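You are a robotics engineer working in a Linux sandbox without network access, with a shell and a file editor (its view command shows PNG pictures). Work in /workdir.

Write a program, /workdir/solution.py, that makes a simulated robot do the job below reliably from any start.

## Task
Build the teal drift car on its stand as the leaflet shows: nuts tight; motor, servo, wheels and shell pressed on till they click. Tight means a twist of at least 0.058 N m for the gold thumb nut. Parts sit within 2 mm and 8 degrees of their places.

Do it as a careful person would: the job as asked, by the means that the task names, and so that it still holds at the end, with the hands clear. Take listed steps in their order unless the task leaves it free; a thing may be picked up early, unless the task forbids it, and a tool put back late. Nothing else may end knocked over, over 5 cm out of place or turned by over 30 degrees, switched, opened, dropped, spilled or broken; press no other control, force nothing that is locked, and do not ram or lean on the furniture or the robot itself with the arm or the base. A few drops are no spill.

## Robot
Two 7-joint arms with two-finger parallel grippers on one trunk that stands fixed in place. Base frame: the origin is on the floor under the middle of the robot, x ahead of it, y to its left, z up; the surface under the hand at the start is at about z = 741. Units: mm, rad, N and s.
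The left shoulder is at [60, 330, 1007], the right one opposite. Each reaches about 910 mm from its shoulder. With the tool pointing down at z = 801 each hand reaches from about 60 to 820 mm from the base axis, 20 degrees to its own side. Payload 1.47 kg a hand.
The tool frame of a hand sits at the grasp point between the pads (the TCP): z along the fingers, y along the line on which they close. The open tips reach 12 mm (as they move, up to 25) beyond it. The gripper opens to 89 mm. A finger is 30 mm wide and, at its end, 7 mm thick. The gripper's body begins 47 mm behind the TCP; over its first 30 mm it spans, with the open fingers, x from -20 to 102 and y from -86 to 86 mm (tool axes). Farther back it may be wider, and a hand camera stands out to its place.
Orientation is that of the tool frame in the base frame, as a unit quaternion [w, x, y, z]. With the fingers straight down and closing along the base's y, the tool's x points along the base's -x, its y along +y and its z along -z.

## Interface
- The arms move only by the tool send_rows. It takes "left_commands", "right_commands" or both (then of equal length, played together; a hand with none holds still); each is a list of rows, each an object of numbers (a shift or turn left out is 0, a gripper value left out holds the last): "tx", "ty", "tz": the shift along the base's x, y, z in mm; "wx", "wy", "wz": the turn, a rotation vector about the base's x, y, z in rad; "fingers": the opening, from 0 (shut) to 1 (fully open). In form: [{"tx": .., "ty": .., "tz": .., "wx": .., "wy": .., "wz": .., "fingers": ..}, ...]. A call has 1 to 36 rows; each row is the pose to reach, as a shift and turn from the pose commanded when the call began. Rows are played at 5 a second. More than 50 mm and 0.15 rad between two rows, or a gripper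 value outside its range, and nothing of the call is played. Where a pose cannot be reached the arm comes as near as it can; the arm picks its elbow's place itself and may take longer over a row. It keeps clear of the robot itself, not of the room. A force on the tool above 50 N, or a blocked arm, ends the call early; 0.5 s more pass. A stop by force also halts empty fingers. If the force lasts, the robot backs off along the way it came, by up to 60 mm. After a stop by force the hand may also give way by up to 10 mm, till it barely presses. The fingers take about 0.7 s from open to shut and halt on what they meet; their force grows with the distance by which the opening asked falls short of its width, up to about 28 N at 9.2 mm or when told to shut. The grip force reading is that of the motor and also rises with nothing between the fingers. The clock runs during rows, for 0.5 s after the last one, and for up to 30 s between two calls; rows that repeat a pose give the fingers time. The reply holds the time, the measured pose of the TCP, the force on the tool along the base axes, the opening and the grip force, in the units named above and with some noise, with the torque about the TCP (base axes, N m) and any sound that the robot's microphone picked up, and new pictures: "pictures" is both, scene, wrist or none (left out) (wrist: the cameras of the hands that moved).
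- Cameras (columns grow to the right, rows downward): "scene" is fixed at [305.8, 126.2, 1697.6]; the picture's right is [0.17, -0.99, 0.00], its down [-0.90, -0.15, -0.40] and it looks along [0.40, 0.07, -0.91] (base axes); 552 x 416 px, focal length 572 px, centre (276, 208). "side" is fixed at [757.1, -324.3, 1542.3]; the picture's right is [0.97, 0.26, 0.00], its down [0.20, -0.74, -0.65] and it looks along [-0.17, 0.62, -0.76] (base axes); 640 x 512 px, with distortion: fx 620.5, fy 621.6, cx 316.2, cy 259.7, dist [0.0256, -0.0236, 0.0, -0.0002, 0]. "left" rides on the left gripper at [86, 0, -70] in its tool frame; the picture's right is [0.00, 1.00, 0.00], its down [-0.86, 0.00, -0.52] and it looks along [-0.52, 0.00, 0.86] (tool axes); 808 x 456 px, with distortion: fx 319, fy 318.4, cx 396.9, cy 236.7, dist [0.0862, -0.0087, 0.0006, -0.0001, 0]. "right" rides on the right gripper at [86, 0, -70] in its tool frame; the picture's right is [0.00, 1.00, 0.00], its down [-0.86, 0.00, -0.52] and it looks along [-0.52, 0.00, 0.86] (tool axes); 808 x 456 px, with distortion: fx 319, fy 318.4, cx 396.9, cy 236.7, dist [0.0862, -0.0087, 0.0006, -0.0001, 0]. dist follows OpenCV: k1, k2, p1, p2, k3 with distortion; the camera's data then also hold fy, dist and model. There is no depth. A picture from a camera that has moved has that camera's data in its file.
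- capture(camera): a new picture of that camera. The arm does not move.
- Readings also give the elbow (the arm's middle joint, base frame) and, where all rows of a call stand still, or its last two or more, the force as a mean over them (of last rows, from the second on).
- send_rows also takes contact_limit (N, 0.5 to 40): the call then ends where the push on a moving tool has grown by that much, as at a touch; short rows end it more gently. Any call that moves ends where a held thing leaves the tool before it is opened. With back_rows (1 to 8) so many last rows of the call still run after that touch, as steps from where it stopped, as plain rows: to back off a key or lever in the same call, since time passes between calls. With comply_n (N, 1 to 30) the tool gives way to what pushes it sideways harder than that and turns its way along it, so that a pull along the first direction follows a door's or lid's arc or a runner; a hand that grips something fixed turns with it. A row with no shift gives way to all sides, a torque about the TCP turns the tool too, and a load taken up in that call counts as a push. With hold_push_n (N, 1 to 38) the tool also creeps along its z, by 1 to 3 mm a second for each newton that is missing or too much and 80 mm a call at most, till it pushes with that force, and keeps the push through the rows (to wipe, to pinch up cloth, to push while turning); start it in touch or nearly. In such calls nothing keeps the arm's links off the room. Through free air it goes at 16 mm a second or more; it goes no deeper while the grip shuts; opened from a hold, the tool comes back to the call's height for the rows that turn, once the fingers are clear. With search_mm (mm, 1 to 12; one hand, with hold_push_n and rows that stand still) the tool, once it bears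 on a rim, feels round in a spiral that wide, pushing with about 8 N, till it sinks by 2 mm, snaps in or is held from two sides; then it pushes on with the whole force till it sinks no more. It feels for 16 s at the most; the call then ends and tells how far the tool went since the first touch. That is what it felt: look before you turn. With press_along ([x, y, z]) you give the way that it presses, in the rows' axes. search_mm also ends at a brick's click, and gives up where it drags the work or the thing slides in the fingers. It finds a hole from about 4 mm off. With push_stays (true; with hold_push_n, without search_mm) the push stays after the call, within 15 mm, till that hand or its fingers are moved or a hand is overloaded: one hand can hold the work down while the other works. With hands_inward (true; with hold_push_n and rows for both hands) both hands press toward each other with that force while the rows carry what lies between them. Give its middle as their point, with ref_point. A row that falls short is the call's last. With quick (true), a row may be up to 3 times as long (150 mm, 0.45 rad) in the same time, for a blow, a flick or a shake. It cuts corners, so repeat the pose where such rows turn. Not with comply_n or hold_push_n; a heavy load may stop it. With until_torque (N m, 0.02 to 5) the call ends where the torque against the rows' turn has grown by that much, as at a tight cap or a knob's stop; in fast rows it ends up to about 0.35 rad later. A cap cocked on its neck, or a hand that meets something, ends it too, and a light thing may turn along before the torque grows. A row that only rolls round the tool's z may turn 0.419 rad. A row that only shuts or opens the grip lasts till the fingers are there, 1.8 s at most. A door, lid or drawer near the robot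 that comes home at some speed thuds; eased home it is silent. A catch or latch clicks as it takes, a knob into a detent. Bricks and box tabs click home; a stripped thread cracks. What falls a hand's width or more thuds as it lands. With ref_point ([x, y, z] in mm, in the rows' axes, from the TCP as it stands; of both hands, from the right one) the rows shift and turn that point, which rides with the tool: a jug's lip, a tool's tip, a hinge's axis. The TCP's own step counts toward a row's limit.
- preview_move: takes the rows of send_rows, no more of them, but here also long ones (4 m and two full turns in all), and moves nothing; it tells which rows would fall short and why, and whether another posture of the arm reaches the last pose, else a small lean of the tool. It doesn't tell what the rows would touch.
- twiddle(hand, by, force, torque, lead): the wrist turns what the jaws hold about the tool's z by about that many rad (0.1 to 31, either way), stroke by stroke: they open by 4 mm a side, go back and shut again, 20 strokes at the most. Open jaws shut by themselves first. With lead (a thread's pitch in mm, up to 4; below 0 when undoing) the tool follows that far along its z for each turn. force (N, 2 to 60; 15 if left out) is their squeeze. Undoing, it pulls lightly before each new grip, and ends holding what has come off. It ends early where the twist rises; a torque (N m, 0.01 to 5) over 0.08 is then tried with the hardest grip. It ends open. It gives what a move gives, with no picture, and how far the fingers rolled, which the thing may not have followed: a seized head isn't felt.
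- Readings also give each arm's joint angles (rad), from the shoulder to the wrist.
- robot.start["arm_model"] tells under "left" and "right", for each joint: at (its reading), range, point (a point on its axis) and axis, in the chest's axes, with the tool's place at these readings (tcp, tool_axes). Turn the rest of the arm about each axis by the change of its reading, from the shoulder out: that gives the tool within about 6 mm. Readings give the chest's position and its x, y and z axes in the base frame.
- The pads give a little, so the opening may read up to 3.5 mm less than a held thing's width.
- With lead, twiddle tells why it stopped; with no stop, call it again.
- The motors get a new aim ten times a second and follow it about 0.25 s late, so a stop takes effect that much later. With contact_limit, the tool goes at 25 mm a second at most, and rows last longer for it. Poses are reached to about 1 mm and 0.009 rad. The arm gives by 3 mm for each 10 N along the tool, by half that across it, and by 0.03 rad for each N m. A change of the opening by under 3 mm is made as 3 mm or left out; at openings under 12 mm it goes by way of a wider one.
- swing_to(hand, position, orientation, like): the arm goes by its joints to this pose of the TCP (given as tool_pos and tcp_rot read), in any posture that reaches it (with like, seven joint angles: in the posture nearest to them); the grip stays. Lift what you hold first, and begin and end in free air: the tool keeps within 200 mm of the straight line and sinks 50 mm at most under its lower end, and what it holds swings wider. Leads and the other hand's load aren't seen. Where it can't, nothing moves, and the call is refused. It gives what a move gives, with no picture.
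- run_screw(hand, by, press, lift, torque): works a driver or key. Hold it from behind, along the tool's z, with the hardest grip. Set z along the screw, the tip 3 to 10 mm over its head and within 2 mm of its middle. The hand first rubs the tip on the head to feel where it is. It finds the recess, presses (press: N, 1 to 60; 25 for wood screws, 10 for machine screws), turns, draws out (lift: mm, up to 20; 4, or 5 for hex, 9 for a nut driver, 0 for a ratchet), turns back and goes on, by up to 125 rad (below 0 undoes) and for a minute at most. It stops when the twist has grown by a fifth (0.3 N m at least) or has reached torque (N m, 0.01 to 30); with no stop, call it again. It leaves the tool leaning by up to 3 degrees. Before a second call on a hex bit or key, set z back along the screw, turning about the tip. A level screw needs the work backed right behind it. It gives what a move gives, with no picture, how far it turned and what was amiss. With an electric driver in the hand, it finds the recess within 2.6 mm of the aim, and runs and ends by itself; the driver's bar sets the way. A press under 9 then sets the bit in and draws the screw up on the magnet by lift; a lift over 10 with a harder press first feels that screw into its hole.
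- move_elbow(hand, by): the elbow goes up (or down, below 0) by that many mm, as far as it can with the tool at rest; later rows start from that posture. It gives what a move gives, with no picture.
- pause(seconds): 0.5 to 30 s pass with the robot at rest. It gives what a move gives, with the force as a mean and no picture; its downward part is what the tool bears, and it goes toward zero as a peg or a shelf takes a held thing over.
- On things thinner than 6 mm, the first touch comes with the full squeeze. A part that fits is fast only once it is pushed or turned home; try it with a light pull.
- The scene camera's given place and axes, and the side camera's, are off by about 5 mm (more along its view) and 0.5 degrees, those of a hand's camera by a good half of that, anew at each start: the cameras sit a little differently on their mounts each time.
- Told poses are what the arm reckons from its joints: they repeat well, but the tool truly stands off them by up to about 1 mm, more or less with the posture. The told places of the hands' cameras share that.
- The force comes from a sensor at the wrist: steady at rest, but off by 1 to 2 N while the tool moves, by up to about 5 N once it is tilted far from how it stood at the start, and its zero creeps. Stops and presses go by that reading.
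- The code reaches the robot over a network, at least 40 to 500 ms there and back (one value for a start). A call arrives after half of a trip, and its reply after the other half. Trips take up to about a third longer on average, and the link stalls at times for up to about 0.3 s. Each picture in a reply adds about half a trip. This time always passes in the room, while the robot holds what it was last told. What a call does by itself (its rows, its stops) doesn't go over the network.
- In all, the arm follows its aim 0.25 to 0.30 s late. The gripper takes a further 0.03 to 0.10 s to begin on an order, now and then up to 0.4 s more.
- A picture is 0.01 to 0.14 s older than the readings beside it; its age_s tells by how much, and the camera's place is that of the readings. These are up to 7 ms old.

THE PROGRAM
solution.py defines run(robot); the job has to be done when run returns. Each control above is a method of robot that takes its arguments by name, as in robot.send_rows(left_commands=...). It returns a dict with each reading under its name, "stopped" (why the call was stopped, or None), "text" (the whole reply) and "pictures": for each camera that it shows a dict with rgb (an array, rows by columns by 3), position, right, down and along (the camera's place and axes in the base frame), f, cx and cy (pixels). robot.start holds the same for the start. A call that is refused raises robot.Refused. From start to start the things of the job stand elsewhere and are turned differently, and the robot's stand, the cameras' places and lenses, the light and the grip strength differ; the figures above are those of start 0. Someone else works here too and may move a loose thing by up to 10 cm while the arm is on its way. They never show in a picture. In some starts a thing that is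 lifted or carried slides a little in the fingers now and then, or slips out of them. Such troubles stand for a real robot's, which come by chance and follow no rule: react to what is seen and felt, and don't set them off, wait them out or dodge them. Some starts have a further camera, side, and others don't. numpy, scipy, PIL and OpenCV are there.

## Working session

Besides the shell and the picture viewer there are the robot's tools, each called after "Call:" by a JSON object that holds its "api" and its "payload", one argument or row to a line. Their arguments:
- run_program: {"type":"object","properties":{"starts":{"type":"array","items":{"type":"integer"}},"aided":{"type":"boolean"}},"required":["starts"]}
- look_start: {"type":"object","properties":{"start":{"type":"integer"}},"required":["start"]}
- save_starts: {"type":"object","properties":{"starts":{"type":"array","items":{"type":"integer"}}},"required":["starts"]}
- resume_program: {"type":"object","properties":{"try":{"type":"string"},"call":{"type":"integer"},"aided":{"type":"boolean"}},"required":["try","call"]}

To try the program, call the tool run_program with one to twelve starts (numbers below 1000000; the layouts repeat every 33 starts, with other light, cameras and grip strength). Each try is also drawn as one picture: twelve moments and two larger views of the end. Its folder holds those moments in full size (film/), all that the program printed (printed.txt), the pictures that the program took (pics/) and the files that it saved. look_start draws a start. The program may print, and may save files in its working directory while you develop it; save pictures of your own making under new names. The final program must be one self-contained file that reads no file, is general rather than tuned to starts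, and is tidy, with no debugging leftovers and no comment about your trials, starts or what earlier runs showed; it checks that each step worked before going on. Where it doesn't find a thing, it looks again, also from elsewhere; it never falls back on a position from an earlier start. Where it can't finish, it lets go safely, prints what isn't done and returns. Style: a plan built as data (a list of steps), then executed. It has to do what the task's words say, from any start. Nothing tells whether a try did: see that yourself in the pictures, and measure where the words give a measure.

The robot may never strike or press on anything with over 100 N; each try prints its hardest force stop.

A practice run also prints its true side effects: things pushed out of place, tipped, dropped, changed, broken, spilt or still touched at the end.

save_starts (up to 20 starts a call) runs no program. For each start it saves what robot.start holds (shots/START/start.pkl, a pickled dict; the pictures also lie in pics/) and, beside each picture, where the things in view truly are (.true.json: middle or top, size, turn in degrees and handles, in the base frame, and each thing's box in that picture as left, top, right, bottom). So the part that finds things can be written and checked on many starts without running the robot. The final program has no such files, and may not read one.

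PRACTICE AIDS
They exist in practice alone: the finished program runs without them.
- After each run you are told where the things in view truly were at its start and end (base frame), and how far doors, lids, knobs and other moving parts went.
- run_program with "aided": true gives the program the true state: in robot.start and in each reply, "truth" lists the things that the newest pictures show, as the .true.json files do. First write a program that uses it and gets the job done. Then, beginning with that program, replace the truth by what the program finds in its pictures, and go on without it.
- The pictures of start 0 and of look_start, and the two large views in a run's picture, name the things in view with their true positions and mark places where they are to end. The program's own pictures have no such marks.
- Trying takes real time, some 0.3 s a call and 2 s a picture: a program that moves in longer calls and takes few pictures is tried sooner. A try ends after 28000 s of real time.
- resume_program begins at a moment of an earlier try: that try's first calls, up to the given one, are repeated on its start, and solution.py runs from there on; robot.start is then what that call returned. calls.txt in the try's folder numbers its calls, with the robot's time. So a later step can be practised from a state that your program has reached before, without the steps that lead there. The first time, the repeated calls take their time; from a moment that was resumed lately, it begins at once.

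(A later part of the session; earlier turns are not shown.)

```bash
cd /workdir && cat src/a_geom.py src/b_view.py
```

```text
"""Builds the teal drift car on its stand, in the order of the leaflet.

Lengths are mm and angles rad; poses are 4x4 matrices in the base frame unless said otherwise.
The car's frame has x from the bumper to the motor, z up and its origin under the chassis plate.
"""
import heapq
import itertools
from dataclasses import dataclass, field, replace

import cv2
import numpy as np
from scipy.spatial.transform import Rotation

X, Y, Z = np.eye(3)
DEG = np.pi / 180


class Trouble(Exception):
    """A step did not go as planned."""


# ---------------------------------------------------------------- geometry

def rot(vector):
    return cv2.Rodrigues(np.asarray(vector, float))[0]


def rotvec(matrix):
    return Rotation.from_matrix(matrix[:3, :3]).as_rotvec()


def pose(place=(0, 0, 0), turn=(0, 0, 0)):
    """A pose from a place and a rotation vector or matrix."""
    result = np.eye(4)
    result[:3, :3] = turn if np.ndim(turn) == 2 else rot(turn)
    result[:3, 3] = place
    return result


def inv(frame):
    return pose(-frame[:3, :3].T @ frame[:3, 3], frame[:3, :3].T)


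def apply(frame, points):
    return np.asarray(points, float) @ frame[:3, :3].T + frame[:3, 3]


def shifted(frame, by):
    return pose(by) @ frame


def nudged(frame, step):
    """The pose after a small step in its own axes: three mm, then three hundredths of a rad."""
    return frame @ pose(step[:3], np.asarray(step[3:6]) / 100)


def step_between(first, second):
    relative = inv(first) @ second
    return np.r_[relative[:3, 3], 100 * rotvec(relative)]


def gap(first, second):
    """Distance and angle between two poses."""
    step = step_between(first, second)
    return np.linalg.norm(step[:3]), np.linalg.norm(step[3:]) / 100


def unit(vectors):
    return vectors / (np.linalg.norm(vectors, axis=-1, keepdims=True) + 1e-12)


def orthonormal(matrix):
    left, _, right = np.linalg.svd(matrix)
    return left @ right


def heading(direction):
    return np.arctan2(direction[1], direction[0])


# ---------------------------------------------------------------- shapes

@dataclass
class Solid:
    """A convex prism given by its two end faces, corner by corner. A curved one shows no edges between them."""
    ends: np.ndarray
    colour: str
    curved: bool = False

    def at(self, frame):
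        return Solid(apply(frame, self.ends), self.colour, self.curved)

    def planes(self):
        """Outward normals and offsets of the side faces, then of the two end faces."""
        first, second = self.ends
        normals = np.vstack([np.cross(np.roll(first, -1, 0) - first, second - first),
                             [np.cross(end - end.mean(0), np.roll(end, -1, 0) - end).sum(0) for end in self.ends]])
        anchors = np.vstack([first, self.ends[:, 0]])
        normals = unit(normals * np.sign(((anchors - self.ends.mean((0, 1))) * normals).sum(1))[:, None])
        return normals, (normals * anchors).sum(1)


@dataclass
class Patch:
    """A hole or a window in a surface: its outline, the way that it faces and the colour round it."""
    outline: np.ndarray
    normal: np.ndarray
    colour: str

    def at(self, frame):
        return Patch(apply(frame, self.outline), frame[:3, :3] @ self.normal, self.colour)


def prism(outline, span, colour, axis=2, curved=False):
    """An outline drawn out along an axis; the outline is in the two axes that follow that one."""
    ends = [np.c_[outline, np.full(len(outline), level)] for level in span]
    return Solid(np.roll(np.array(ends, float), axis + 1, axis=2), colour, curved)


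def block(xs, ys, zs, colour):
    return prism([(xs[0], ys[0]), (xs[1], ys[0]), (xs[1], ys[1]), (xs[0], ys[1])], zs, colour)


def circle(centre, radius, axis, sides):
    angles = (np.arange(sides) + 0.5) * 2 * np.pi / sides
    return np.roll(centre, -axis - 1)[:2] + radius * np.c_[np.cos(angles), np.sin(angles)]


def rod(centre, radius, span, colour, axis=2):
    """A cylinder along an axis; the centre's own coordinate on that axis is not used."""
    return prism(circle(centre, radius, axis, 24 if radius > 3.5 else 12), span, colour, axis, True)


def disc(centre, radius, normal, colour):
    """A round patch that faces along one of the axes."""
    axis = int(np.argmax(abs(normal)))
    return Patch(prism(circle(centre, radius, axis, 16), [centre[axis]], colour, axis).ends[0], normal, colour)


def slab(half_x, half_y, radius, zs, colour):
    """A plate with rounded corners."""
    angles = np.linspace(0, np.pi / 2, 5)
    arcs = [np.array([sx * (half_x - radius), sy * (half_y - radius)])
            + radius * np.c_[np.cos(angles + k * np.pi / 2), np.sin(angles + k * np.pi / 2)]
            for k, (sx, sy) in enumerate(((1, 1), (-1, 1), (-1, -1), (1, -1)))]
    return prism(np.vstack(arcs), zs, colour, 2, True)


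def both(half):
    return -half, half


class Shape:
    """Solids and patches with points sampled along their edges. `blurred` solids have no edges to go by."""

    def __init__(self, solids, patches=(), blurred=(), spacing=1.0):
        self.sharp, self.patches, self.blurred = list(solids), list(patches), list(blurred)
        self.solids = self.sharp + self.blurred
        self.planes = [solid.planes() for solid in self.solids]
        self.corners = np.vstack([solid.ends.reshape(-1, 3) for solid in self.solids])
        edges = []
        for solid, (normals, _) in zip(self.sharp, self.planes):
            (first, second), paint = solid.ends, (solid.colour, solid.ends.mean((0, 1)))
            for k in range(len(first)):
                after = (k + 1) % len(first)
                edges += [(first[k], first[after], normals[k], normals[-2], False, *paint),
                          (second[k], second[after], normals[k], normals[-1], False, *paint),
                          (first[k], second[k], normals[k], normals[k - 1], solid.curved, *paint)]
        for patch in self.patches:
            edges += [(start, stop, patch.normal, 0 * X, False, patch.colour, start + stop - patch.outline.mean(0))
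                      for start, stop in zip(patch.outline, np.roll(patch.outline, -1, 0))]
        starts, stops, left, right, soft, colours, insides = (np.array(column) for column in zip(*edges))
        counts = np.maximum(1, np.round(np.linalg.norm(stops - starts, axis=1) / spacing)).astype(int)
        edge = np.repeat(np.arange(len(edges)), counts)
        share = np.concatenate([(np.arange(count) + 0.5) / count for count in counts])
        self.points = starts[edge] + share[:, None] * (stops - starts)[edge]
        self.tangents, self.soft = unit(stops - starts)[edge], soft[edge]
        self.normals = np.stack([left, right], 1)[edge]
        self.colours, self.insides = colours[edge], insides[edge]

    def hides(self, points, eye):
        """Which of the points lie behind or inside a solid, seen from the eye."""
        hidden = np.zeros(len(points), bool)
        rays = eye - points
        for normals, offsets in self.planes:
            rate, room = rays @ normals.T, offsets - 0.05 - points @ normals.T
            reach = room / np.where(abs(rate) < 1e-9, 1e-9, rate)
            enter = np.where(rate < 0, reach, 0).max(1)
            hidden |= np.maximum(enter, 0) < np.where(rate >= 0, reach, 1).min(1)
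        return hidden

    def seen_edges(self, eye):
        """The edge samples that show from the eye, and which of them are on an outline."""
        facing = np.einsum('nkc,nc->nk', self.normals, unit(eye - self.points))
        facing = facing > np.where(self.normals[:, 1].any(1), 0.03, 0.3)[:, None]
        outline = facing[:, 0] ^ facing[:, 1]
        index = np.flatnonzero(outline | (facing[:, 0] & ~self.soft))
        index = index[~self.hides(self.points[index], eye)]
        return index, outline[index]

# ---------------------------------------------------------------- pictures

PAINTS = {  # hue in degrees and how far it may stray, the least saturation, the least brightness beside the mat's
    'red': (354, 9, 0.55, 0.12), 'orange': (24.5, 7, 0.72, 0.2), 'gold': (39, 7, 0.42, 0.2), 'tan': (31, 5, 0.35, 0.2),
    'yellow': (50, 7, 0.55, 0.15), 'green': (146, 18, 0.4, 0.1), 'teal': (187, 11, 0.4, 0.1),
    'blue': (224, 13, 0.45, 0.15), 'pink': (333, 11, 0.35, 0.15)}


class View:
    """A picture with its camera; `mount` corrects the told camera pose."""

    def __init__(self, picture, mount=np.eye(4)):
        axes = np.array([picture['right'], picture['down'], picture['along']], float).T
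        self.told = pose(picture['position'], orthonormal(axes))
        self.frame = self.told @ mount
        self.rgb = np.asarray(picture['rgb'])[:, :, :3]
        self.focal = np.array([picture['f'], picture.get('fy') or picture['f']], float)
        self.centre = np.array([picture['cx'], picture['cy']], float)
        self.dist = np.zeros(5) if picture.get('dist') is None else np.array(picture['dist'], float)
        self.size = np.array(self.rgb.shape[1::-1])
        self.screens = []
        self.cache = {}

    @property
    def eye(self):
        return self.frame[:3, 3]

    def project(self, points, frame=None):
        frame = self.frame if frame is None else frame
        local = (np.asarray(points, float) - frame[:3, 3]) @ frame[:3, :3]
        flat = np.clip(local[..., :2] / np.maximum(local[..., 2:], 1e-3), -1.8, 1.8)
        x, y = flat[..., 0], flat[..., 1]
        k1, k2, p1, p2, k3 = self.dist
        r2 = x * x + y * y
        gain = 1 + r2 * (k1 + r2 * (k2 + r2 * k3))
        bent = np.stack([x * gain + 2 * p1 * x * y + p2 * (r2 + 2 * x * x),
                         y * gain + p1 * (r2 + 2 * y * y) + 2 * p2 * x * y], -1)
        return bent * self.focal + self.centre

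    def on_level(self, pixels, z):
        """Where the rays through these pixels meet a level plane."""
        lens = np.array([[self.focal[0], 0, self.centre[0]], [0, self.focal[1], self.centre[1]], [0, 0, 1]])
        flat = cv2.undistortPointsIter(np.asarray(pixels, float).reshape(-1, 1, 2), lens, self.dist,
                                       None, None, (3, 30, 1e-8)).reshape(-1, 2)
        rays = np.c_[flat, np.ones(len(flat))] @ self.frame[:3, :3].T
        return self.eye + rays * ((z - self.eye[2]) / np.minimum(rays[:, 2], -1e-3))[:, None]

    def scale(self, points):
        """Pixels for each mm at these points."""
        return self.focal[0] / np.maximum((points - self.eye) @ self.frame[:3, 2], 1)

    def shows(self, points, screens=()):
        """Which of the points are in the picture and not behind one of these screens or of its own."""
        points = np.atleast_2d(points)
        pixels = self.project(points)
        shown = ((pixels > 4) & (pixels < self.size - 5)).all(-1)
        for shape, frame in [*self.screens, *screens]:
            index = np.flatnonzero(shown)
            back = inv(frame)
            shown[index] = ~shape.hides(apply(back, points[index]), apply(back, self.eye))
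        return shown

    def smooth(self):
        if 'smooth' not in self.cache:
            self.cache['smooth'] = cv2.GaussianBlur(self.rgb.astype(np.float32), (0, 0), 0.6)
        return self.cache['smooth']

    def hsv(self):
        """Hue, saturation and brightness, taken against the grey of the mat."""
        if 'hsv' not in self.cache:
            pixels = self.smooth()[::4, ::4].reshape(-1, 3)
            top = pixels.max(1)
            grey = pixels[(np.ptp(pixels, axis=1) <= 0.3 * top) & (top >= np.median(top))]
            white = np.median(grey, axis=0) if len(grey) else np.full(3, 150, np.float32)
            self.cache['hsv'] = cv2.split(cv2.cvtColor(self.smooth() / white, cv2.COLOR_RGB2HSV))
        return self.cache['hsv']

    def match(self, colour):
        """How well each pixel has that colour, from 0 to 1."""
        if colour not in self.cache:
            hue, saturation, value = self.hsv()
            middle, stray, vivid, bright = PAINTS[colour]
            near = 2 - abs((hue - middle + 180) % 360 - 180) / (0.7 * stray)
            self.cache[colour] = np.clip(np.minimum.reduce(
                [near, 0.5 + (saturation - vivid) / 0.2, 2 * value / bright - 1]), 0, 1)
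        return self.cache[colour]


def profiles(image, pixels, normals, offsets, along=(-1.5, 0, 1.5)):
    """The image sampled across an edge at each pixel, averaged along the edge."""
    tangents = normals[:, ::-1] * [1, -1]
    total = 0
    for side in along:
        at = (pixels + side * tangents)[:, None] + offsets[..., None] * normals[:, None]
        at = at.astype(np.float32)
        total = total + cv2.remap(image, at[..., 0], at[..., 1], cv2.INTER_CUBIC, borderMode=cv2.BORDER_REPLICATE)
    return total / len(along)


def find_edges(view, shape, frame, index, outline, reach):
    """Looks up to `reach` px across these edge samples: the pixels found, their normals and their weights.

    On the outline of a painted solid, an edge counts by how much of that paint ends at it.
    """
    points = apply(frame, shape.points[index])
    pixels = view.project(points)
    run = view.project(points + 0.1 * shape.tangents[index] @ frame[:3, :3].T) - pixels
    normals = unit(run)[:, ::-1] * [-1, 1]
    normals *= np.where(((view.project(apply(frame, shape.insides[index])) - pixels) * normals).sum(1) > 0, -1, 1)[:, None]
    offsets = np.arange(-np.ceil(reach) - 1.5, np.ceil(reach) + 1.6, 0.5)
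    colours = profiles(view.smooth(), pixels, normals, offsets)
    change = np.linalg.norm(colours[:, 2:] - colours[:, :-2], axis=2)
    middle, level, offsets = change[:, 1:-1], cv2.blur(colours.max(2), (5, 1))[:, 2:-2], offsets[2:-2]
    strength = middle / np.sqrt(level + 15)
    worth = ((middle >= change[:, :-2]) & (middle > change[:, 2:])).astype(float)
    for colour in set(shape.colours[index]) & set(PAINTS):
        rows = np.flatnonzero(outline & (shape.colours[index] == colour))
        if len(rows):
            inside, outside = (profiles(view.match(colour), pixels[rows], normals[rows], offsets + side)
                               for side in (-1.8, 1.8))
            worth[rows] *= np.clip(0.1 + 1.5 * (inside - outside), 0.1, 1)
    best = (np.sqrt(strength) * worth * np.exp(-0.5 * (offsets / (0.7 * reach)) ** 2)).argmax(1)
    rows = np.arange(len(points))
    before, peak, after = (change[rows, best + k] for k in range(3))
    found = offsets[best] + 0.25 * (before - after) / np.minimum(before - 2 * peak + after, -1e-6)
    weights = np.clip(strength[rows, best] - 0.25, 0, 1) * worth[rows, best] * (abs(found) <= reach)
    weights *= np.linalg.norm(run, axis=1) > 0.025 * view.scale(points)
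    return pixels + np.clip(found, -reach, reach)[:, None] * normals, normals, weights


def jacobian(residuals, size):
    here = residuals(np.zeros(size))
    return here, np.array([(residuals(1e-3 * e) - here) * 1e3 for e in np.eye(size)]).T


def freedoms(axes, spread):
    """A spread given in some frame as rows for `fit_edges`; `axes` is the part's pose in that frame."""
    return np.diag(spread) @ np.kron(np.eye(2), axes[:3, :3])


def fit_edges(views, shape, start, spread, screens=(), reaches=(5, 3, 2, 1.5), prior=None):
    """Refines a pose on the edges in the views.

    `spread` says how far the pose may be from `prior`, in the units of `nudged`; a row of it for each
    freedom that has its own direction. Returns the pose and the share of the outline that was found.
    """
    frame, prior = start, start if prior is None else prior
    rows = np.diag(spread) if np.ndim(spread) == 1 else spread
    stiffness = np.linalg.inv(rows.T @ rows + 1e-8 * np.eye(6))
    samples = []
    for view in views:
        index, outline = shape.seen_edges(apply(inv(frame), view.eye))
        shown = view.shows(apply(frame, shape.points[index]), screens)
        if shown.sum() > 8:
            samples.append((view, index[shown], outline[shown]))
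    if not samples:
        return start, 0.0
    outline = np.concatenate([sample[2] for sample in samples])
    for reach in reaches:
        found = [find_edges(view, shape, frame, *sample, reach) for view, *sample in samples]
        weights = np.concatenate([f[2] for f in found])

        def residuals(step):
            moved = nudged(frame, step)
            return np.concatenate([((view.project(apply(moved, shape.points[index])) - pixels) * normals).sum(1)
                                   for (view, index, _), (pixels, normals, _) in zip(samples, found)])

        errors, slopes = jacobian(residuals, 6)
        off, step = step_between(prior, frame), np.zeros(6)
        for tolerance in np.geomspace(reach, max(0.25 * reach, 0.4), 6):
            trust = weights * np.where(outline, 1, 0.3) / (1 + ((errors + slopes @ step) / tolerance) ** 2) ** 2
            weighted = slopes.T * trust / 0.8 ** 2
            step = -np.linalg.solve(weighted @ slopes + stiffness, weighted @ errors + stiffness @ off)
        frame, errors = nudged(frame, step), errors + slopes @ step
    return frame, float(np.mean(((weights > 0.12) & (abs(errors) < 0.9))[outline]))
```

```bash
cd /workdir && cat src/c_calib.py src/d_kit.py
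```

```text
# ---------------------------------------------------------------- the hand cameras' mounts

def grid_rays(view, level):
    """For base x and y, the rays (camera axes) to points on the mat's grid lines that cross that axis."""
    mat = cv2.medianBlur(view.rgb, 9).astype(np.float32)
    grey = mat.mean(2)
    even = ((grey > 0.6 * np.percentile(grey, 80)) & (np.ptp(mat, axis=2) < 0.3 * grey)
            & (cv2.morphologyEx(grey, cv2.MORPH_GRADIENT, np.ones((7, 7))) < 0.12 * grey))
    ridge = even * (grey - cv2.GaussianBlur(view.rgb.astype(np.float32).mean(2), (0, 0), 0.7)) / (grey + 1)
    across, along = np.meshgrid(np.arange(-280, 280, 0.5), np.arange(-280, 280, 1.0))
    rays = []
    for offsets in ((across, along), (along, across)):
        points = np.stack([*offsets, 0 * along], -1) + [view.eye[0], view.eye[1], level]
        pixels = view.project(points).astype(np.float32)
        bands = cv2.remap(ridge, pixels[..., 0], pixels[..., 1], cv2.INTER_LINEAR).reshape(-1, 14, 1120)
        least = bands.reshape(-1, 2, 7, 1120).mean(2).min(1)
        bands, middles = bands.mean(1), points.reshape(-1, 14, 1120, 3).mean(1)
        row, column = np.nonzero(((bands == cv2.dilate(bands, np.ones((1, 21)))) & (least > 0.012))[:, 1:-1])
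        before, peak, after = (bands[row, column + k] for k in range(3))
        share = 0.5 * (before - after) / np.minimum(before - 2 * peak + after, -1e-9)
        found = middles[row, column + 1] + share[:, None] * (middles[0, 1] - middles[0, 0])
        rays.append(unit(apply(inv(view.frame), found)))
    return rays


def calibrate(views, level):
    """Finds how a hand camera sits off its told pose, from views of the mat's grid at about that level.

    Returns the correction, the mat's level and how many of the points found lie on the grid.
    """
    rays = [grid_rays(view, level) for view in views]
    middle = np.mean([view.eye for view in views], axis=0)

    def on_mat(values):
        frames = [nudged(view.told, values[:6]) for view in views]
        lines = []
        for axis in range(2):
            ways = np.vstack([found[axis] @ frame[:3, :3].T for found, frame in zip(rays, frames)])
            eyes = np.repeat([frame[:3, 3] for frame in frames], [len(found[axis]) for found in rays], axis=0)
            points = eyes + ways * ((level + values[6] - eyes[:, 2]) / ways[:, 2])[:, None] - middle
            lines.append(points @ rot(Z * values[7] / 100)[:, axis])
        return lines

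    def residuals(values):
        return np.concatenate([(places - first + spacing / 2) % spacing - spacing / 2 for places, first, spacing
                               in zip(on_mat(values), values[8:10], values[10:12])])

    values, spacings = np.zeros(12), np.arange(44, 58, 0.1)
    for axis, places in enumerate(on_mat(values)):
        waves = np.exp(2j * np.pi * places / spacings[:, None]).sum(1)
        best = abs(waves).argmax()
        values[[8 + axis, 10 + axis]] = spacings[best] * np.angle(waves[best]) / (2 * np.pi), spacings[best]
    stiffness = np.diag(np.r_[np.full(3, 1 / 3 ** 2), np.full(3, 1 / 0.6 ** 2), 1 / 1.5 ** 2, 1, np.full(4, 1e-6)])
    for tolerance in np.geomspace(6, 0.3, 12):
        errors, slopes = jacobian(lambda step: residuals(values + step), 12)
        weighted = slopes.T * (abs(slopes) < 1e3).all(1) / (1 + (errors / tolerance) ** 2) ** 2 / tolerance ** 2
        values -= np.linalg.solve(weighted @ slopes + stiffness, weighted @ errors + stiffness @ values)
    return nudged(np.eye(4), values[:6]), level + values[6], int((abs(residuals(values)) < 0.4).sum())


# ---------------------------------------------------------------- the kit

@dataclass
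class Grip:
    """Two opposite faces of a part: the axis across them, where they lie on it, points spread over them,
    and how far beyond their middle the finger tips may reach."""
    axis: int
    span: tuple
    face: np.ndarray
    depths: tuple

    @property
    def width(self):
        return self.span[1] - self.span[0]


def flat_grip(axis, span, first, second, depths=(-1, 0, 1, 2, 3, 4.5, 6, 8)):
    """Faces that cover these ranges of the two axes after the grip's axis."""
    a, b = np.meshgrid(*(np.linspace(low, high, 17)[1::2] for low, high in (first, second)))
    return Grip(axis, span, np.roll(np.c_[a.ravel(), b.ravel(), np.full(64, np.mean(span))], axis + 1, axis=1),
                depths)


@dataclass(eq=False)
class Kind:
    """A kind of part. Its frame has z up as it is to sit; the first grip is the one to fit it with."""
    name: str
    colour: str
    shape: Shape
    spans: list
    grips: list = ()
    spins: int = 1
    rests: tuple = ()

    def turns(self):
        """The turns about z that leave the part as it was."""
        return np.array([pose(turn=Z * 2 * np.pi * k / self.spins) for k in range(self.spins)])

    @property
    def middle(self):
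        return (self.shape.corners.min(0) + self.shape.corners.max(0)) / 2


def brick(name, colour, half_x, half_y, height, radius, patches=()):
    xs, ys, zs = both(half_x), both(half_y), (0, height)
    grips = [flat_grip(0, xs, both(half_y - radius / 2), zs), flat_grip(1, ys, zs, both(half_x - radius))]
    return Kind(name, colour, Shape([slab(half_x, half_y, radius, zs, colour)], patches), [(xs, ys, zs)], grips, 2)


def arc(start, middle, stop):
    share = np.linspace(-1, 1, 7)[:-1, None]
    start, middle, stop = np.array([start, middle, stop], float)
    return middle + share * (stop - start) / 2 + share ** 2 * ((start + stop) / 2 - middle)


def pane(front, side, rear, nose, tail):
    """A window across the shell, from three points of its right edge and the middles of its other two."""
    front, side, rear, mirror = np.array([front, side, rear, (1, -1, 1)], float)
    outline = [arc(front * mirror, nose, front), arc(front, side, rear), arc(rear, tail, rear * mirror),
               arc(rear * mirror, side * mirror, front * mirror)]
    return Patch(np.vstack(outline), unit(np.cross(rear - front, Y)), 'teal')


def shell_shape():
    def section(x, low, foot, top, high):
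        return [(x, -foot, low), (x, foot, low), (x, top, high), (x, -top, high)]

    body = [(-76, 1, 25, 23, 14), (-62, 0, 28, 26, 22), (-31, 0, 29, 28, 27.5), (58, 0, 29, 27, 30), (76, 4, 27, 26, 30)]
    cabin = [(-30, 27, 27, 26, 27.5), (-2, 27, 28, 20, 40), (35, 27, 28, 20.5, 39.5), (56, 27, 27, 25, 30.4)]
    solids = [Solid(np.array([section(*a), section(*b)], float), 'teal')
              for run in (body, cabin) for a, b in zip(run, run[1:])]
    patches = [pane((-27.7, 26.2, 28.6), (-15, 23, 35), (-2.2, 20.2, 40.8), (-32.4, 0, 30.2), (-3.9, 0, 42.2)),
               pane((35.1, 20.9, 40.3), (45.6, 23.4, 36), (56.1, 25.8, 31.1), (35.9, 0, 41.7), (57.2, 0, 32.7)),
               Patch(slab(5, 27.2, 3.1, [32.5], 'black').ends[0] + 71.2 * X, Z, 'black')]
    return Shape([], patches, solids, 1.5)


def chassis_solids():
    solids = [block(both(72.4), both(14.9), (0, FLOOR), 'black')]
    for x, half_x, half_y in ((-32.07, 6, 12), (-5.6, 7.9, 22), (12.9, 8, 13.5), (62.47, 8, 12.5)):
        for s in (-1, 1):
            solids += [block((x + s * half_x, x + s * (half_x + 1.1)), both(half_y + 1.1), (FLOOR, 5.3), 'black'),
                       block((x - half_x, x + half_x), (s * half_y, s * (half_y + 1.1)), (FLOOR, 5.3), 'black')]
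    solids += [block(xs, both(8.9), (FLOOR, 14.9), 'blue') for xs in ((-52.05, -38.6), (39.4, 52.4))]
    solids += [rod((x, 0, 0), 2.7, (14.9, 24.6), 'black') for x in POSTS]
    for x in STUDS:
        solids += [rod((x, 0, 0), 3.27, (FLOOR, SHOULDER), 'blue'), rod((x, 0, 0), 2, (SHOULDER, 22.6), 'metal')]
    for s in (-1, 1):
        solids += [block((-72.4, -61.5), (s * 14.9, s * 16.9), (0, FLOOR), 'black'),
                   block((-17.2, 21.35), (s * 14.9, s * 25), (0, FLOOR), 'black'),
                   block((-21.1, 25.1), (s * 25.5, s * 29), (-4, 3.3), 'metal'),
                   rod((-67.55, s * 10, 0), 1.5, (FLOOR, 12.2), 'metal')]
        for x in AXLES:
            solids += [block((x - 2.3, x + 2.3), (s * 16.2, s * 19), (2.6, 14.8), 'blue'),
                       rod((x, 0, AXLE_Z), 3.8, (s * 19, s * 21.5), 'metal', 1),
                       rod((x, 0, AXLE_Z), 1.35, (s * 21.5, s * 26.8), 'metal', 1)]
    return solids + [rod((53.2, 0, 9.25), 7.1, (-15, -13), 'metal', 1)]


def spans_of(solids):
    return [tuple(zip(solid.ends.min((0, 1)), solid.ends.max((0, 1)))) for solid in solids]


FLOOR, SHOULDER, AXLE_Z = 1.86, 13.57, 9.38
POSTS, STUDS, AXLES = (-46.04, 49.44), (-19.06, 27.42), (-46.03, 44.97)
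SPRINGS = [((x - 7, x + 3), both(16), (2, 16)) for x in AXLES]
STAND = [(both(56), both(35), (-55, -49)), (both(25), both(25), (-55, 0))]
CHASSIS = Kind('chassis', 'blue', Shape(chassis_solids(), spacing=1.5), spans_of(chassis_solids()) + SPRINGS + STAND)

MOTOR = Kind('motor', 'orange',
             Shape([block(both(11.83), both(7.38), (0, 3.84), 'black'), rod((0, 0, 8.83), 7.02, both(11.41), 'orange', 0),
                    rod((0, 0, 8.83), 2.74, (13.94, 16.23), 'gold', 0)]),
             [(both(11.8), both(7.4), (0, 15.9)), ((11.8, 16.2), both(2.8), (6, 11.6))],
             [flat_grip(0, (-11.41, 16.23), both(2.3), (6.5, 11.1)), flat_grip(1, both(7.2), (1, 9.5), both(11))])
SERVO = Kind('servo', 'blue',
             Shape([block(both(11.28), both(5.19), (0, 12.47), 'blue'), rod((5.79, 0, 0), 4.38, (12.83, 14.27), 'white')]),
             [(both(11.3), both(5.3), (0, 14.3))],
             [flat_grip(0, both(11.3), both(5), (0, 12.4)), flat_grip(1, both(5.3), (0, 12.4), both(11))])
CONTROLLER = replace(brick('speed controller', 'green', 12.9, 7.06, 10.85, 0.9),
                     shape=Shape([slab(12.9, 7.06, 0.9, (0, 8.86), 'green')], [],
                                 [block((x - 0.6, x + 0.6), both(6.8), (8.86, 10.85), 'green')
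                                  for x in np.linspace(-11.2, 11.2, 9)]))
BATTERY = brick('battery', 'yellow', 21.35, 7.2, 10.3, 1.3)
BUMPER = brick('bumper', 'pink', 20.95, 4.96, 9.76, 3.4, [disc((x, 0, 9.77), 1.89, Z, 'pink') for x in both(10)])
DECK = Kind('top deck', 'red',
            Shape([slab(28.08, 8.02, 4, (0, 1.6), 'red')], [disc((x, 0, 1.61), 2.2, Z, 'red') for x in both(23.15)]),
            [(both(28), both(8), (0, 1.6))], [flat_grip(1, both(8), (0, 1.6), both(14), (0.9, 1.3, 1.7))], 2)
NUT = Kind('nut', 'gold', Shape([rod((0, 0, 0), 6.42, (2, 11.77), 'gold')], [disc((0, 0, 11.78), 1.93, Z, 'black')],
                                [rod((0, 0, 0), 4, (0, 2), 'gold')]),
           [(both(6.4), both(4.5), (0, 11.8)), (both(4.5), both(6.4), (0, 11.8))],
           [flat_grip(0, both(6.4), both(2), (2, 11.8))], 24)
WHEEL = Kind('wheel', 'black', Shape([rod((0, 0, 0), 12.5, both(4.5), 'black')]),
             [(both(12.5), both(6), both(4.5)), (both(6), both(12.5), both(4.5)), (both(10), both(10), both(4.5))],
             [flat_grip(0, both(12.5), both(2.5), both(4))], 24)
SHELL = Kind('shell', 'teal', shell_shape(), [(both(78), both(30), (0, 32)), ((-25, 55), both(25), (32, 43))],
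             [flat_grip(1, both(29.5), (8, 26), both(16), (4, 7, 10, 13))])
RACK = Kind('rack', 'tan', Shape([block(both(44), both(15), (0, 3), 'tan')]), [(both(44), both(15), (0, 3)), (both(38), both(7.5), (3, 9))])
REST = Kind('rest', 'tan', Shape([slab(21.4, 14.9, 2, (0, 3.3), 'tan')] + [block((s * 15, s * 18.6), both(12.9), (3.3, 11.05), 'tan') for s in (-1, 1)]),
            [(both(21.4), both(14.9), (0, 3.3))] + [((s * 15, s * 18.6), both(12.9), (3.3, 11.05)) for s in (-1, 1)])
```

```bash
cd /workdir && cat src/e_arm.py src/h_steps.py
```

```text
# ---------------------------------------------------------------- boxes and the robot's own shape

class Boxes:
    """Oriented boxes, made from (x, y, z) ranges in a frame."""

    def __init__(self, spans=(), frame=np.eye(4)):
        spans = np.array(spans, float).reshape(-1, 3, 2)
        self.centres, self.halves = apply(frame, spans.mean(2)), np.ptp(spans, axis=2) / 2
        self.axes = np.broadcast_to(frame[:3, :3], (len(spans), 3, 3))

    def __add__(self, other):
        total = Boxes()
        for name in ('centres', 'halves', 'axes'):
            setattr(total, name, np.concatenate([getattr(self, name), getattr(other, name)]))
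        return total

    def distance(self, points):
        """From each point to each box."""
        beyond = abs(np.einsum('...mc,mck->...mk', points[..., None, :] - self.centres, self.axes)) - self.halves
        return np.linalg.norm(np.maximum(beyond, 0), axis=-1) + np.minimum(beyond.max(-1), 0)

    def clearance(self, spans, frames, most=20):
        """The least gap to boxes with these ranges in each of the frames, by separating axes."""
        own = Boxes(spans)
        centres = np.einsum('nck,hk->nhc', frames[:, :3, :3], own.centres) + frames[:, None, :3, 3]
        close = self.distance(centres) - np.linalg.norm(own.halves, axis=1)[:, None] < most
        frame, mine, other = np.nonzero(close)
        turn = frames[frame, :3, :3].transpose(0, 2, 1)
        theirs = (turn @ self.axes[other]).transpose(0, 2, 1)
        offset = turn @ (self.centres[other] - centres[frame, mine])[..., None]
        crossed = np.cross(np.eye(3)[:, None], theirs[:, None]).reshape(-1, 9, 3)
        crossed = np.where(abs(crossed).max(2, keepdims=True) > 1e-3, unit(crossed), X)
        ways = np.concatenate([np.broadcast_to(np.eye(3), theirs.shape), theirs, crossed], 1)
        gaps = (abs(ways @ offset) - abs(ways) @ own.halves[mine, :, None]
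                - abs(ways @ theirs.transpose(0, 2, 1)) @ self.halves[other, :, None])
        least = np.full(len(frames), float(most))
        np.minimum.at(least, frame, gaps.max((1, 2), initial=-np.inf))
        return least


WIDEST = 88.8
STRAIGHT = 0.62
CAMERA = pose((86.3, 0, -69.7), orthonormal(np.array([Y, (-0.856, 0, -0.517), (-0.517, 0, 0.856)]).T))
LINKS = [(1, (0, 0, 0), (0, 75, 0), 55), (1, (0, 80, 20), (0, 80, 110), 50), (1, (0, 80, 110), (0, 0, 190), 50),
         (2, (0, 0, 190), (52, 0, 293), 52), (3, (52, 0, 293), (52, 75, 293), 50), (3, (52, 75, 293), (0, 75, 370), 48),
         (3, (0, 75, 370), (-25, 0, 400), 48), (4, (-25, 0, 400), (-25, 0, 480), 45),
         (4, (-25, 0, 480), (-25, 68, 570), 32), (4, (-25, 62, 570), (-25, 62, 645), 36),
         (5, (-25, 0, 635), (-101, 0, 635), 50), (6, (-101, 0, 610), (-101, 0, 730), 42)]


def tip_depth(width):
    """How far the finger tips reach beyond the TCP at that opening."""
    return np.sqrt(55 ** 2 - (width / 2 - 8.93) ** 2) - 29.74


def pad_spans(narrow, wide):
    """The room that the pads take as they move between two openings, in the tool's frame."""
    depths = tip_depth(np.linspace(narrow, wide, 5))
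    tip, root, inner, outer = depths.max(), depths.min() - 39, narrow / 2, wide / 2
    layers = [(15, outer + 6.5, tip - 2.5), (12.5, outer + 6.5, tip), (8.5, outer + 11.5, tip - 7.5)]
    return [(both(x), (s * inner, s * y), (root, z)) for x, y, z in layers for s in (-1, 1)]


def hand_spans(narrow, wide):
    """The same for the whole hand; all but the pads are given some mm to spare."""
    tip = tip_depth(np.linspace(narrow, wide, 5)).max()
    levers = [(both(x), (s * (narrow / 2 - 1), s * (wide / 2 + y)), (-90, tip - z))
              for x, y, z in ((16, 21, 39), (16, 34, 47), (10, 52, 57)) for s in (-1, 1)]
    return pad_spans(narrow, wide) + levers + [
        (both(26), both(53), (-80, -44)), (both(36), both(53), (-160, -80)), ((-59, 0), both(20), (-125, -75)),
        ((0, 80), both(10), (-130, -82)), ((64, 107), both(19), (-102, -59))]


class Kinematics:
    """An arm's joints as screws, taken back to the posture in which all of them read zero."""

    def __init__(self, model, chest):
        self.limits = np.array(model['range'], float)
        self.set_screws(unit(np.array(model['axis'], float)), np.array(model['point'], float) + chest)
        back = self.links(-np.array([model['at']], float))[0]
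        self.tool = back[6] @ pose(np.array(model['tcp']) + chest, orthonormal(np.array(model['tool_axes']).T))
        self.set_screws((back[:, :3, :3] @ self.axes[..., None])[..., 0],
                        np.array([apply(frame, point) for frame, point in zip(back, self.points)]))
        self.shoulder = self.points[1]
        mirror = np.array([1, np.sign(self.shoulder[1]), 1])
        balls = [(link - 1, *(self.shoulder + mirror * point), 1, radius)
                 for link, start, stop, radius in LINKS for point in np.linspace(start, stop, 4)]
        self.balls = np.array(balls)

    def set_screws(self, axes, points):
        self.axes, self.points, self.screws = axes, points, np.zeros((7, 4, 4))
        self.screws[:, :3, :3] = np.cross(np.eye(3), axes[:, None])
        self.screws[:, :3, 3] = np.cross(points, axes)

    def links(self, joints):
        """How each link has moved from the zero posture, for each row of joint angles."""
        angles = joints[..., None, None]
        moves = np.eye(4) + np.sin(angles) * self.screws + (1 - np.cos(angles)) * (self.screws @ self.screws)
        for k in range(1, 7):
            moves[:, k] = moves[:, k - 1] @ moves[:, k]
        return moves

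    def forward(self, joints):
        """The tool's poses and Jacobians."""
        links = self.links(joints)
        tools = links[:, 6] @ self.tool
        axes = (links[..., :3, :3] @ self.axes[..., None])[..., 0]
        points = (links[..., :3, :3] @ self.points[..., None])[..., 0] + links[..., :3, 3]
        return tools, np.concatenate([np.cross(axes, tools[:, None, :3, 3] - points), axes], 2).transpose(0, 2, 1)

    def seeds(self, goals, swivel):
        """Postures to start the search from: elbow up, the tool down and turned like the goal."""
        side, away = self.axes[0, 2], goals[:, :3, 3] - self.shoulder
        joints = np.tile([0, 0.5, swivel, 1.5, 0, 1.1, 0], (len(goals), 1))
        joints[:, 0] = np.sign(side) * heading(away.T) - 0.7 * swivel
        relative = self.forward(joints)[0][:, :3, :3].transpose(0, 2, 1) @ goals[:, :3, :3]
        roll = np.arctan2(relative[:, 1, 0] - relative[:, 0, 1], relative[:, 0, 0] + relative[:, 1, 1])
        joints[:, 6] = roll * np.sign(self.axes[6] @ self.tool[:3, 2])
        return joints

    def solve(self, goals, joints, rounds=12):
        """Postures for the goals that keep the third joint of the given ones, and which of them get there."""
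        joints, free = np.array(joints, float), [0, 1, 3, 4, 5, 6]
        for _ in range(rounds):
            tools, slopes = self.forward(joints)
            slopes = slopes[:, :, free] / np.repeat([300, 1], 3)[:, None]
            errors = np.c_[(goals[:, :3, 3] - tools[:, :3, 3]) / 300,
                           Rotation.from_matrix(goals[:, :3, :3] @ tools[:, :3, :3].transpose(0, 2, 1)).as_rotvec()]
            across, size = slopes.transpose(0, 2, 1), (errors ** 2).sum(1)
            step = np.linalg.solve(across @ slopes + (1e-4 + 0.1 * size[:, None, None]) * np.eye(6),
                                   across @ errors[..., None])[..., 0]
            joints[:, free] += step / np.maximum(1, abs(step).max(1, keepdims=True) / 0.5)
            joints = np.clip(joints, self.limits[:, 0] + 0.1, self.limits[:, 1] - 0.1)
            joints[:, 3] = np.maximum(joints[:, 3], STRAIGHT)
        return joints, size < 1e-6

    def clearance(self, joints, boxes):
        """The least gap between the arm's links and the boxes, for each posture."""
        centres = self.links(joints)[:, self.balls[:, 0].astype(int), :3] @ self.balls[:, 1:5, None]
        return (boxes.distance(centres[..., 0]).min(2) - self.balls[:, 5]).min(1)


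# ---------------------------------------------------------------- moving an arm

class Arm:
    """One arm: where it was sent (`aim`), where it is (`tool`), and what it feels.

    The told place of its camera is truer than that of its tool; `bias` carries the one over to the other.
    """

    def __init__(self, robot, hand):
        self.robot, self.hand = robot, hand
        self.model = Kinematics(robot.start['arm_model'][hand], np.round(robot.start['chest position']))
        self.mount, self.calibrated = np.eye(4), False
        self.zero, self.bias, self.load = np.zeros(3), np.zeros(3), None
        self.note(robot.start)
        self.aim, self.opening = self.tool, WIDEST

    def note(self, reply):
        def read(name):
            return np.array(reply[f'{self.hand}_{name}'], float)

        self.tool = pose(read('tool_pos') + self.bias, Rotation.from_quat(np.roll(read('tcp_rot'), -1)).as_matrix())
        self.joints, self.width = read('joint angles'), float(read('gripper_width'))
        self.raw_force, self.torque = read('wrist_force'), read('ft_torque')
        self.stopped, self.text = reply.get('stopped'), reply.get('text', '')

    @property
    def force(self):
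        return self.raw_force - self.zero

    def tare(self):
        self.zero = self.raw_force

    def follow(self, path, openings=None, **options):
        """Sends the tool through these poses, one a row. Returns whether it got to the end."""
        rows = [dict(zip(('tx', 'ty', 'tz', 'wx', 'wy', 'wz'), np.r_[
            target[:3, 3] - self.aim[:3, 3], rotvec(target[:3, :3] @ self.aim[:3, :3].T)].tolist())) for target in path]
        for row, opening in zip(rows, openings or ()):
            self.opening = float(np.clip(opening, 0, WIDEST))
            row['fingers'] = self.opening / WIDEST
        self.note(self.robot.send_rows(**{f'{self.hand}_commands': rows}, **options))
        self.aim = self.tool if self.stopped else path[-1]
        return not self.stopped

    def line(self, start, stop, speed):
        """The poses of a straight move at that many mm a second."""
        shift, turn = stop[:3, 3] - start[:3, 3], rotvec(stop[:3, :3] @ start[:3, :3].T)
        count = int(np.ceil(max(np.linalg.norm(shift) * 5 / speed, np.linalg.norm(turn) / 0.12, 1)))
        return [pose(start[:3, 3] + shift * k / count, rot(turn * k / count) @ start[:3, :3])
                for k in range(1, count + 1)]

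    def move(self, *goals, speed=100, **options):
        path = [self.aim]
        for goal in goals:
            path += self.line(path[-1], goal, speed)
        path = path[1:] + path[-1:]
        return all(self.follow(path[k:k + 36], **options) for k in range(0, len(path), 36))

    def grip(self, opening):
        self.follow([self.aim] * 2, [opening] * 2)

    def swing(self, goal, joints):
        quaternion = np.roll(Rotation.from_matrix(goal[:3, :3]).as_quat(), 1)
        self.note(self.robot.swing_to(hand=self.hand, position=(goal[:3, 3] - self.bias).tolist(),
                                      orientation=quaternion.tolist(), like=joints.tolist()))
        self.aim = self.tool if self.stopped else goal
        return not self.stopped

    def lean(self, push, square):
        """Changes the aim so that the tool pushes with that force, and keeps it turned like `square`."""
        change, along = push + self.force, self.tool[:3, 2]
        slopes = self.model.forward(self.joints[None])[1][0]
        give = slopes @ slopes[:3].T @ change / 1e6
        shift = give[:3] + 0.15 * change + 0.1 * along * (along @ change)
        turn = rot(give[3:] + 0.7 * rotvec(square[:3, :3] @ self.tool[:3, :3].T))
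        return self.move(pose(self.aim[:3, 3] + shift, turn @ self.aim[:3, :3]), speed=15)

    def look(self):
        """A picture from the hand's camera, with the fingers as screens."""
        view = View(self.robot.capture(camera=self.hand)['pictures'][self.hand], self.mount)
        view.tool = view.told @ inv(CAMERA)
        change = view.tool[:3, 3] - self.tool[:3, 3]
        self.tool, self.aim, self.bias = view.tool, shifted(self.aim, change), self.bias + change
        fingers = [block(*span, 'black') for span in hand_spans(self.width, self.width)[:10]]
        view.screens = [(Shape(fingers, spacing=50), view.tool)]
        return view


# ---------------------------------------------------------------- the steps

def sight(eye, target, right):
    """The tool's pose that puts its camera at the eye, looking at the target."""
    along = unit(np.subtract(target, eye))
    right = unit(right - along * (right @ along))
    return pose(eye, np.array([right, np.cross(along, right), along]).T) @ inv(CAMERA)


SURVEY = [sight((-130, 140, 215), (-155, 140, -55), -Y), sight((40, 130, 225), (40, 130, -55), -Y),
          sight((30, -130, 225), (30, -130, -55), -Y), sight((-130, -140, 215), (-155, -140, -55), -Y)]
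CAR_VIEWS = [sight((0, 75, 125), (0, 0, 0), X), sight((0, -75, 125), (0, 0, 0), -X)]
PARKED = pose((400, -400, 1000), FINGERS_DOWN)


class Job:
    def __init__(self, robot):
        self.robot, self.room = robot, None
        self.left, self.right = Arm(robot, 'left'), Arm(robot, 'right')

    def travel(self, arm, goal, joints):
        for frame, posture in route(arm, self.room, goal, joints, arm.load):
            if not arm.swing(frame, posture):
                raise Trouble(f'the arm was stopped: {arm.stopped}')

    def go(self, arm, tool):
        costs, postures = arm_costs(arm, self.room, tool[None], tool[None])
        if not np.isfinite(costs[0]):
            raise Trouble('a pose is out of reach')
        self.travel(arm, tool, postures[0])

    def screens(self, view, without=None):
        """What may stand between the camera and the thing looked at."""
        screens = [] if without is CHASSIS else [(CHASSIS.shape, self.room.car)]
        for thing in self.room.things:
            if thing is not without and thing.held is not None:
                screens.append((thing.kind.shape, view.tool @ thing.held))
            elif thing is not without and (thing.fitted or without is not CHASSIS):
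                screens.append((thing.kind.shape, thing.frame))
        return screens

    def survey(self):
        self.go(self.right, PARKED)
        views = []
        for tool in SURVEY + CAR_VIEWS:
            self.go(self.left, shifted(tool, self.room.car[:3, 3]))
            views.append(self.left.look())
        self.left.mount, level, count = calibrate(views, self.room.level)
        self.left.calibrated = True
        for view in views:
            view.frame = view.told @ self.left.mount
        car = shifted(self.room.car, Z * (level - self.room.level))
        car, _ = fit_edges(views, CHASSIS.shape, car, (3, 3, 1, 0.5, 0.5, 2))
        self.room.car, share = fit_edges(views[-2:], CHASSIS.shape, car, (1, 1, 1, 0.5, 0.5, 1), reaches=(2, 1.5, 1.2))
        self.room.level = level
        return views

    def refit_car(self, view, spread=(0.5, 0.5, 0.3, 0.2, 0.2, 0.3)):
        return fit_edges([view], CHASSIS.shape, self.room.car, spread, self.screens(view, CHASSIS), (3, 2, 1.5))

    def refit_lying(self, thing, view, far=3):
        spin = 0 if thing.kind.spins > 2 else 3 * far
        edge = abs(self.room.mat_margin(thing.middle)) < np.ptp(thing.kind.shape.corners, axis=0).max() / 2 + 3
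        spread = freedoms(thing.frame, (far, far, 1, 4, 4, spin) if edge else (far, far, 0.2, 0.3, 0.3, spin))
        return fit_edges([view], thing.kind.shape, thing.frame, spread, self.screens(view, thing),
                         (2.5 * far, 1.5 * far, 3, 2, 1.5))

    def refit_held(self, thing, view, spread):
        frame, share = fit_edges([view], thing.kind.shape, view.tool @ thing.held, freedoms(thing.held, spread))
        return inv(view.tool) @ frame, share
```

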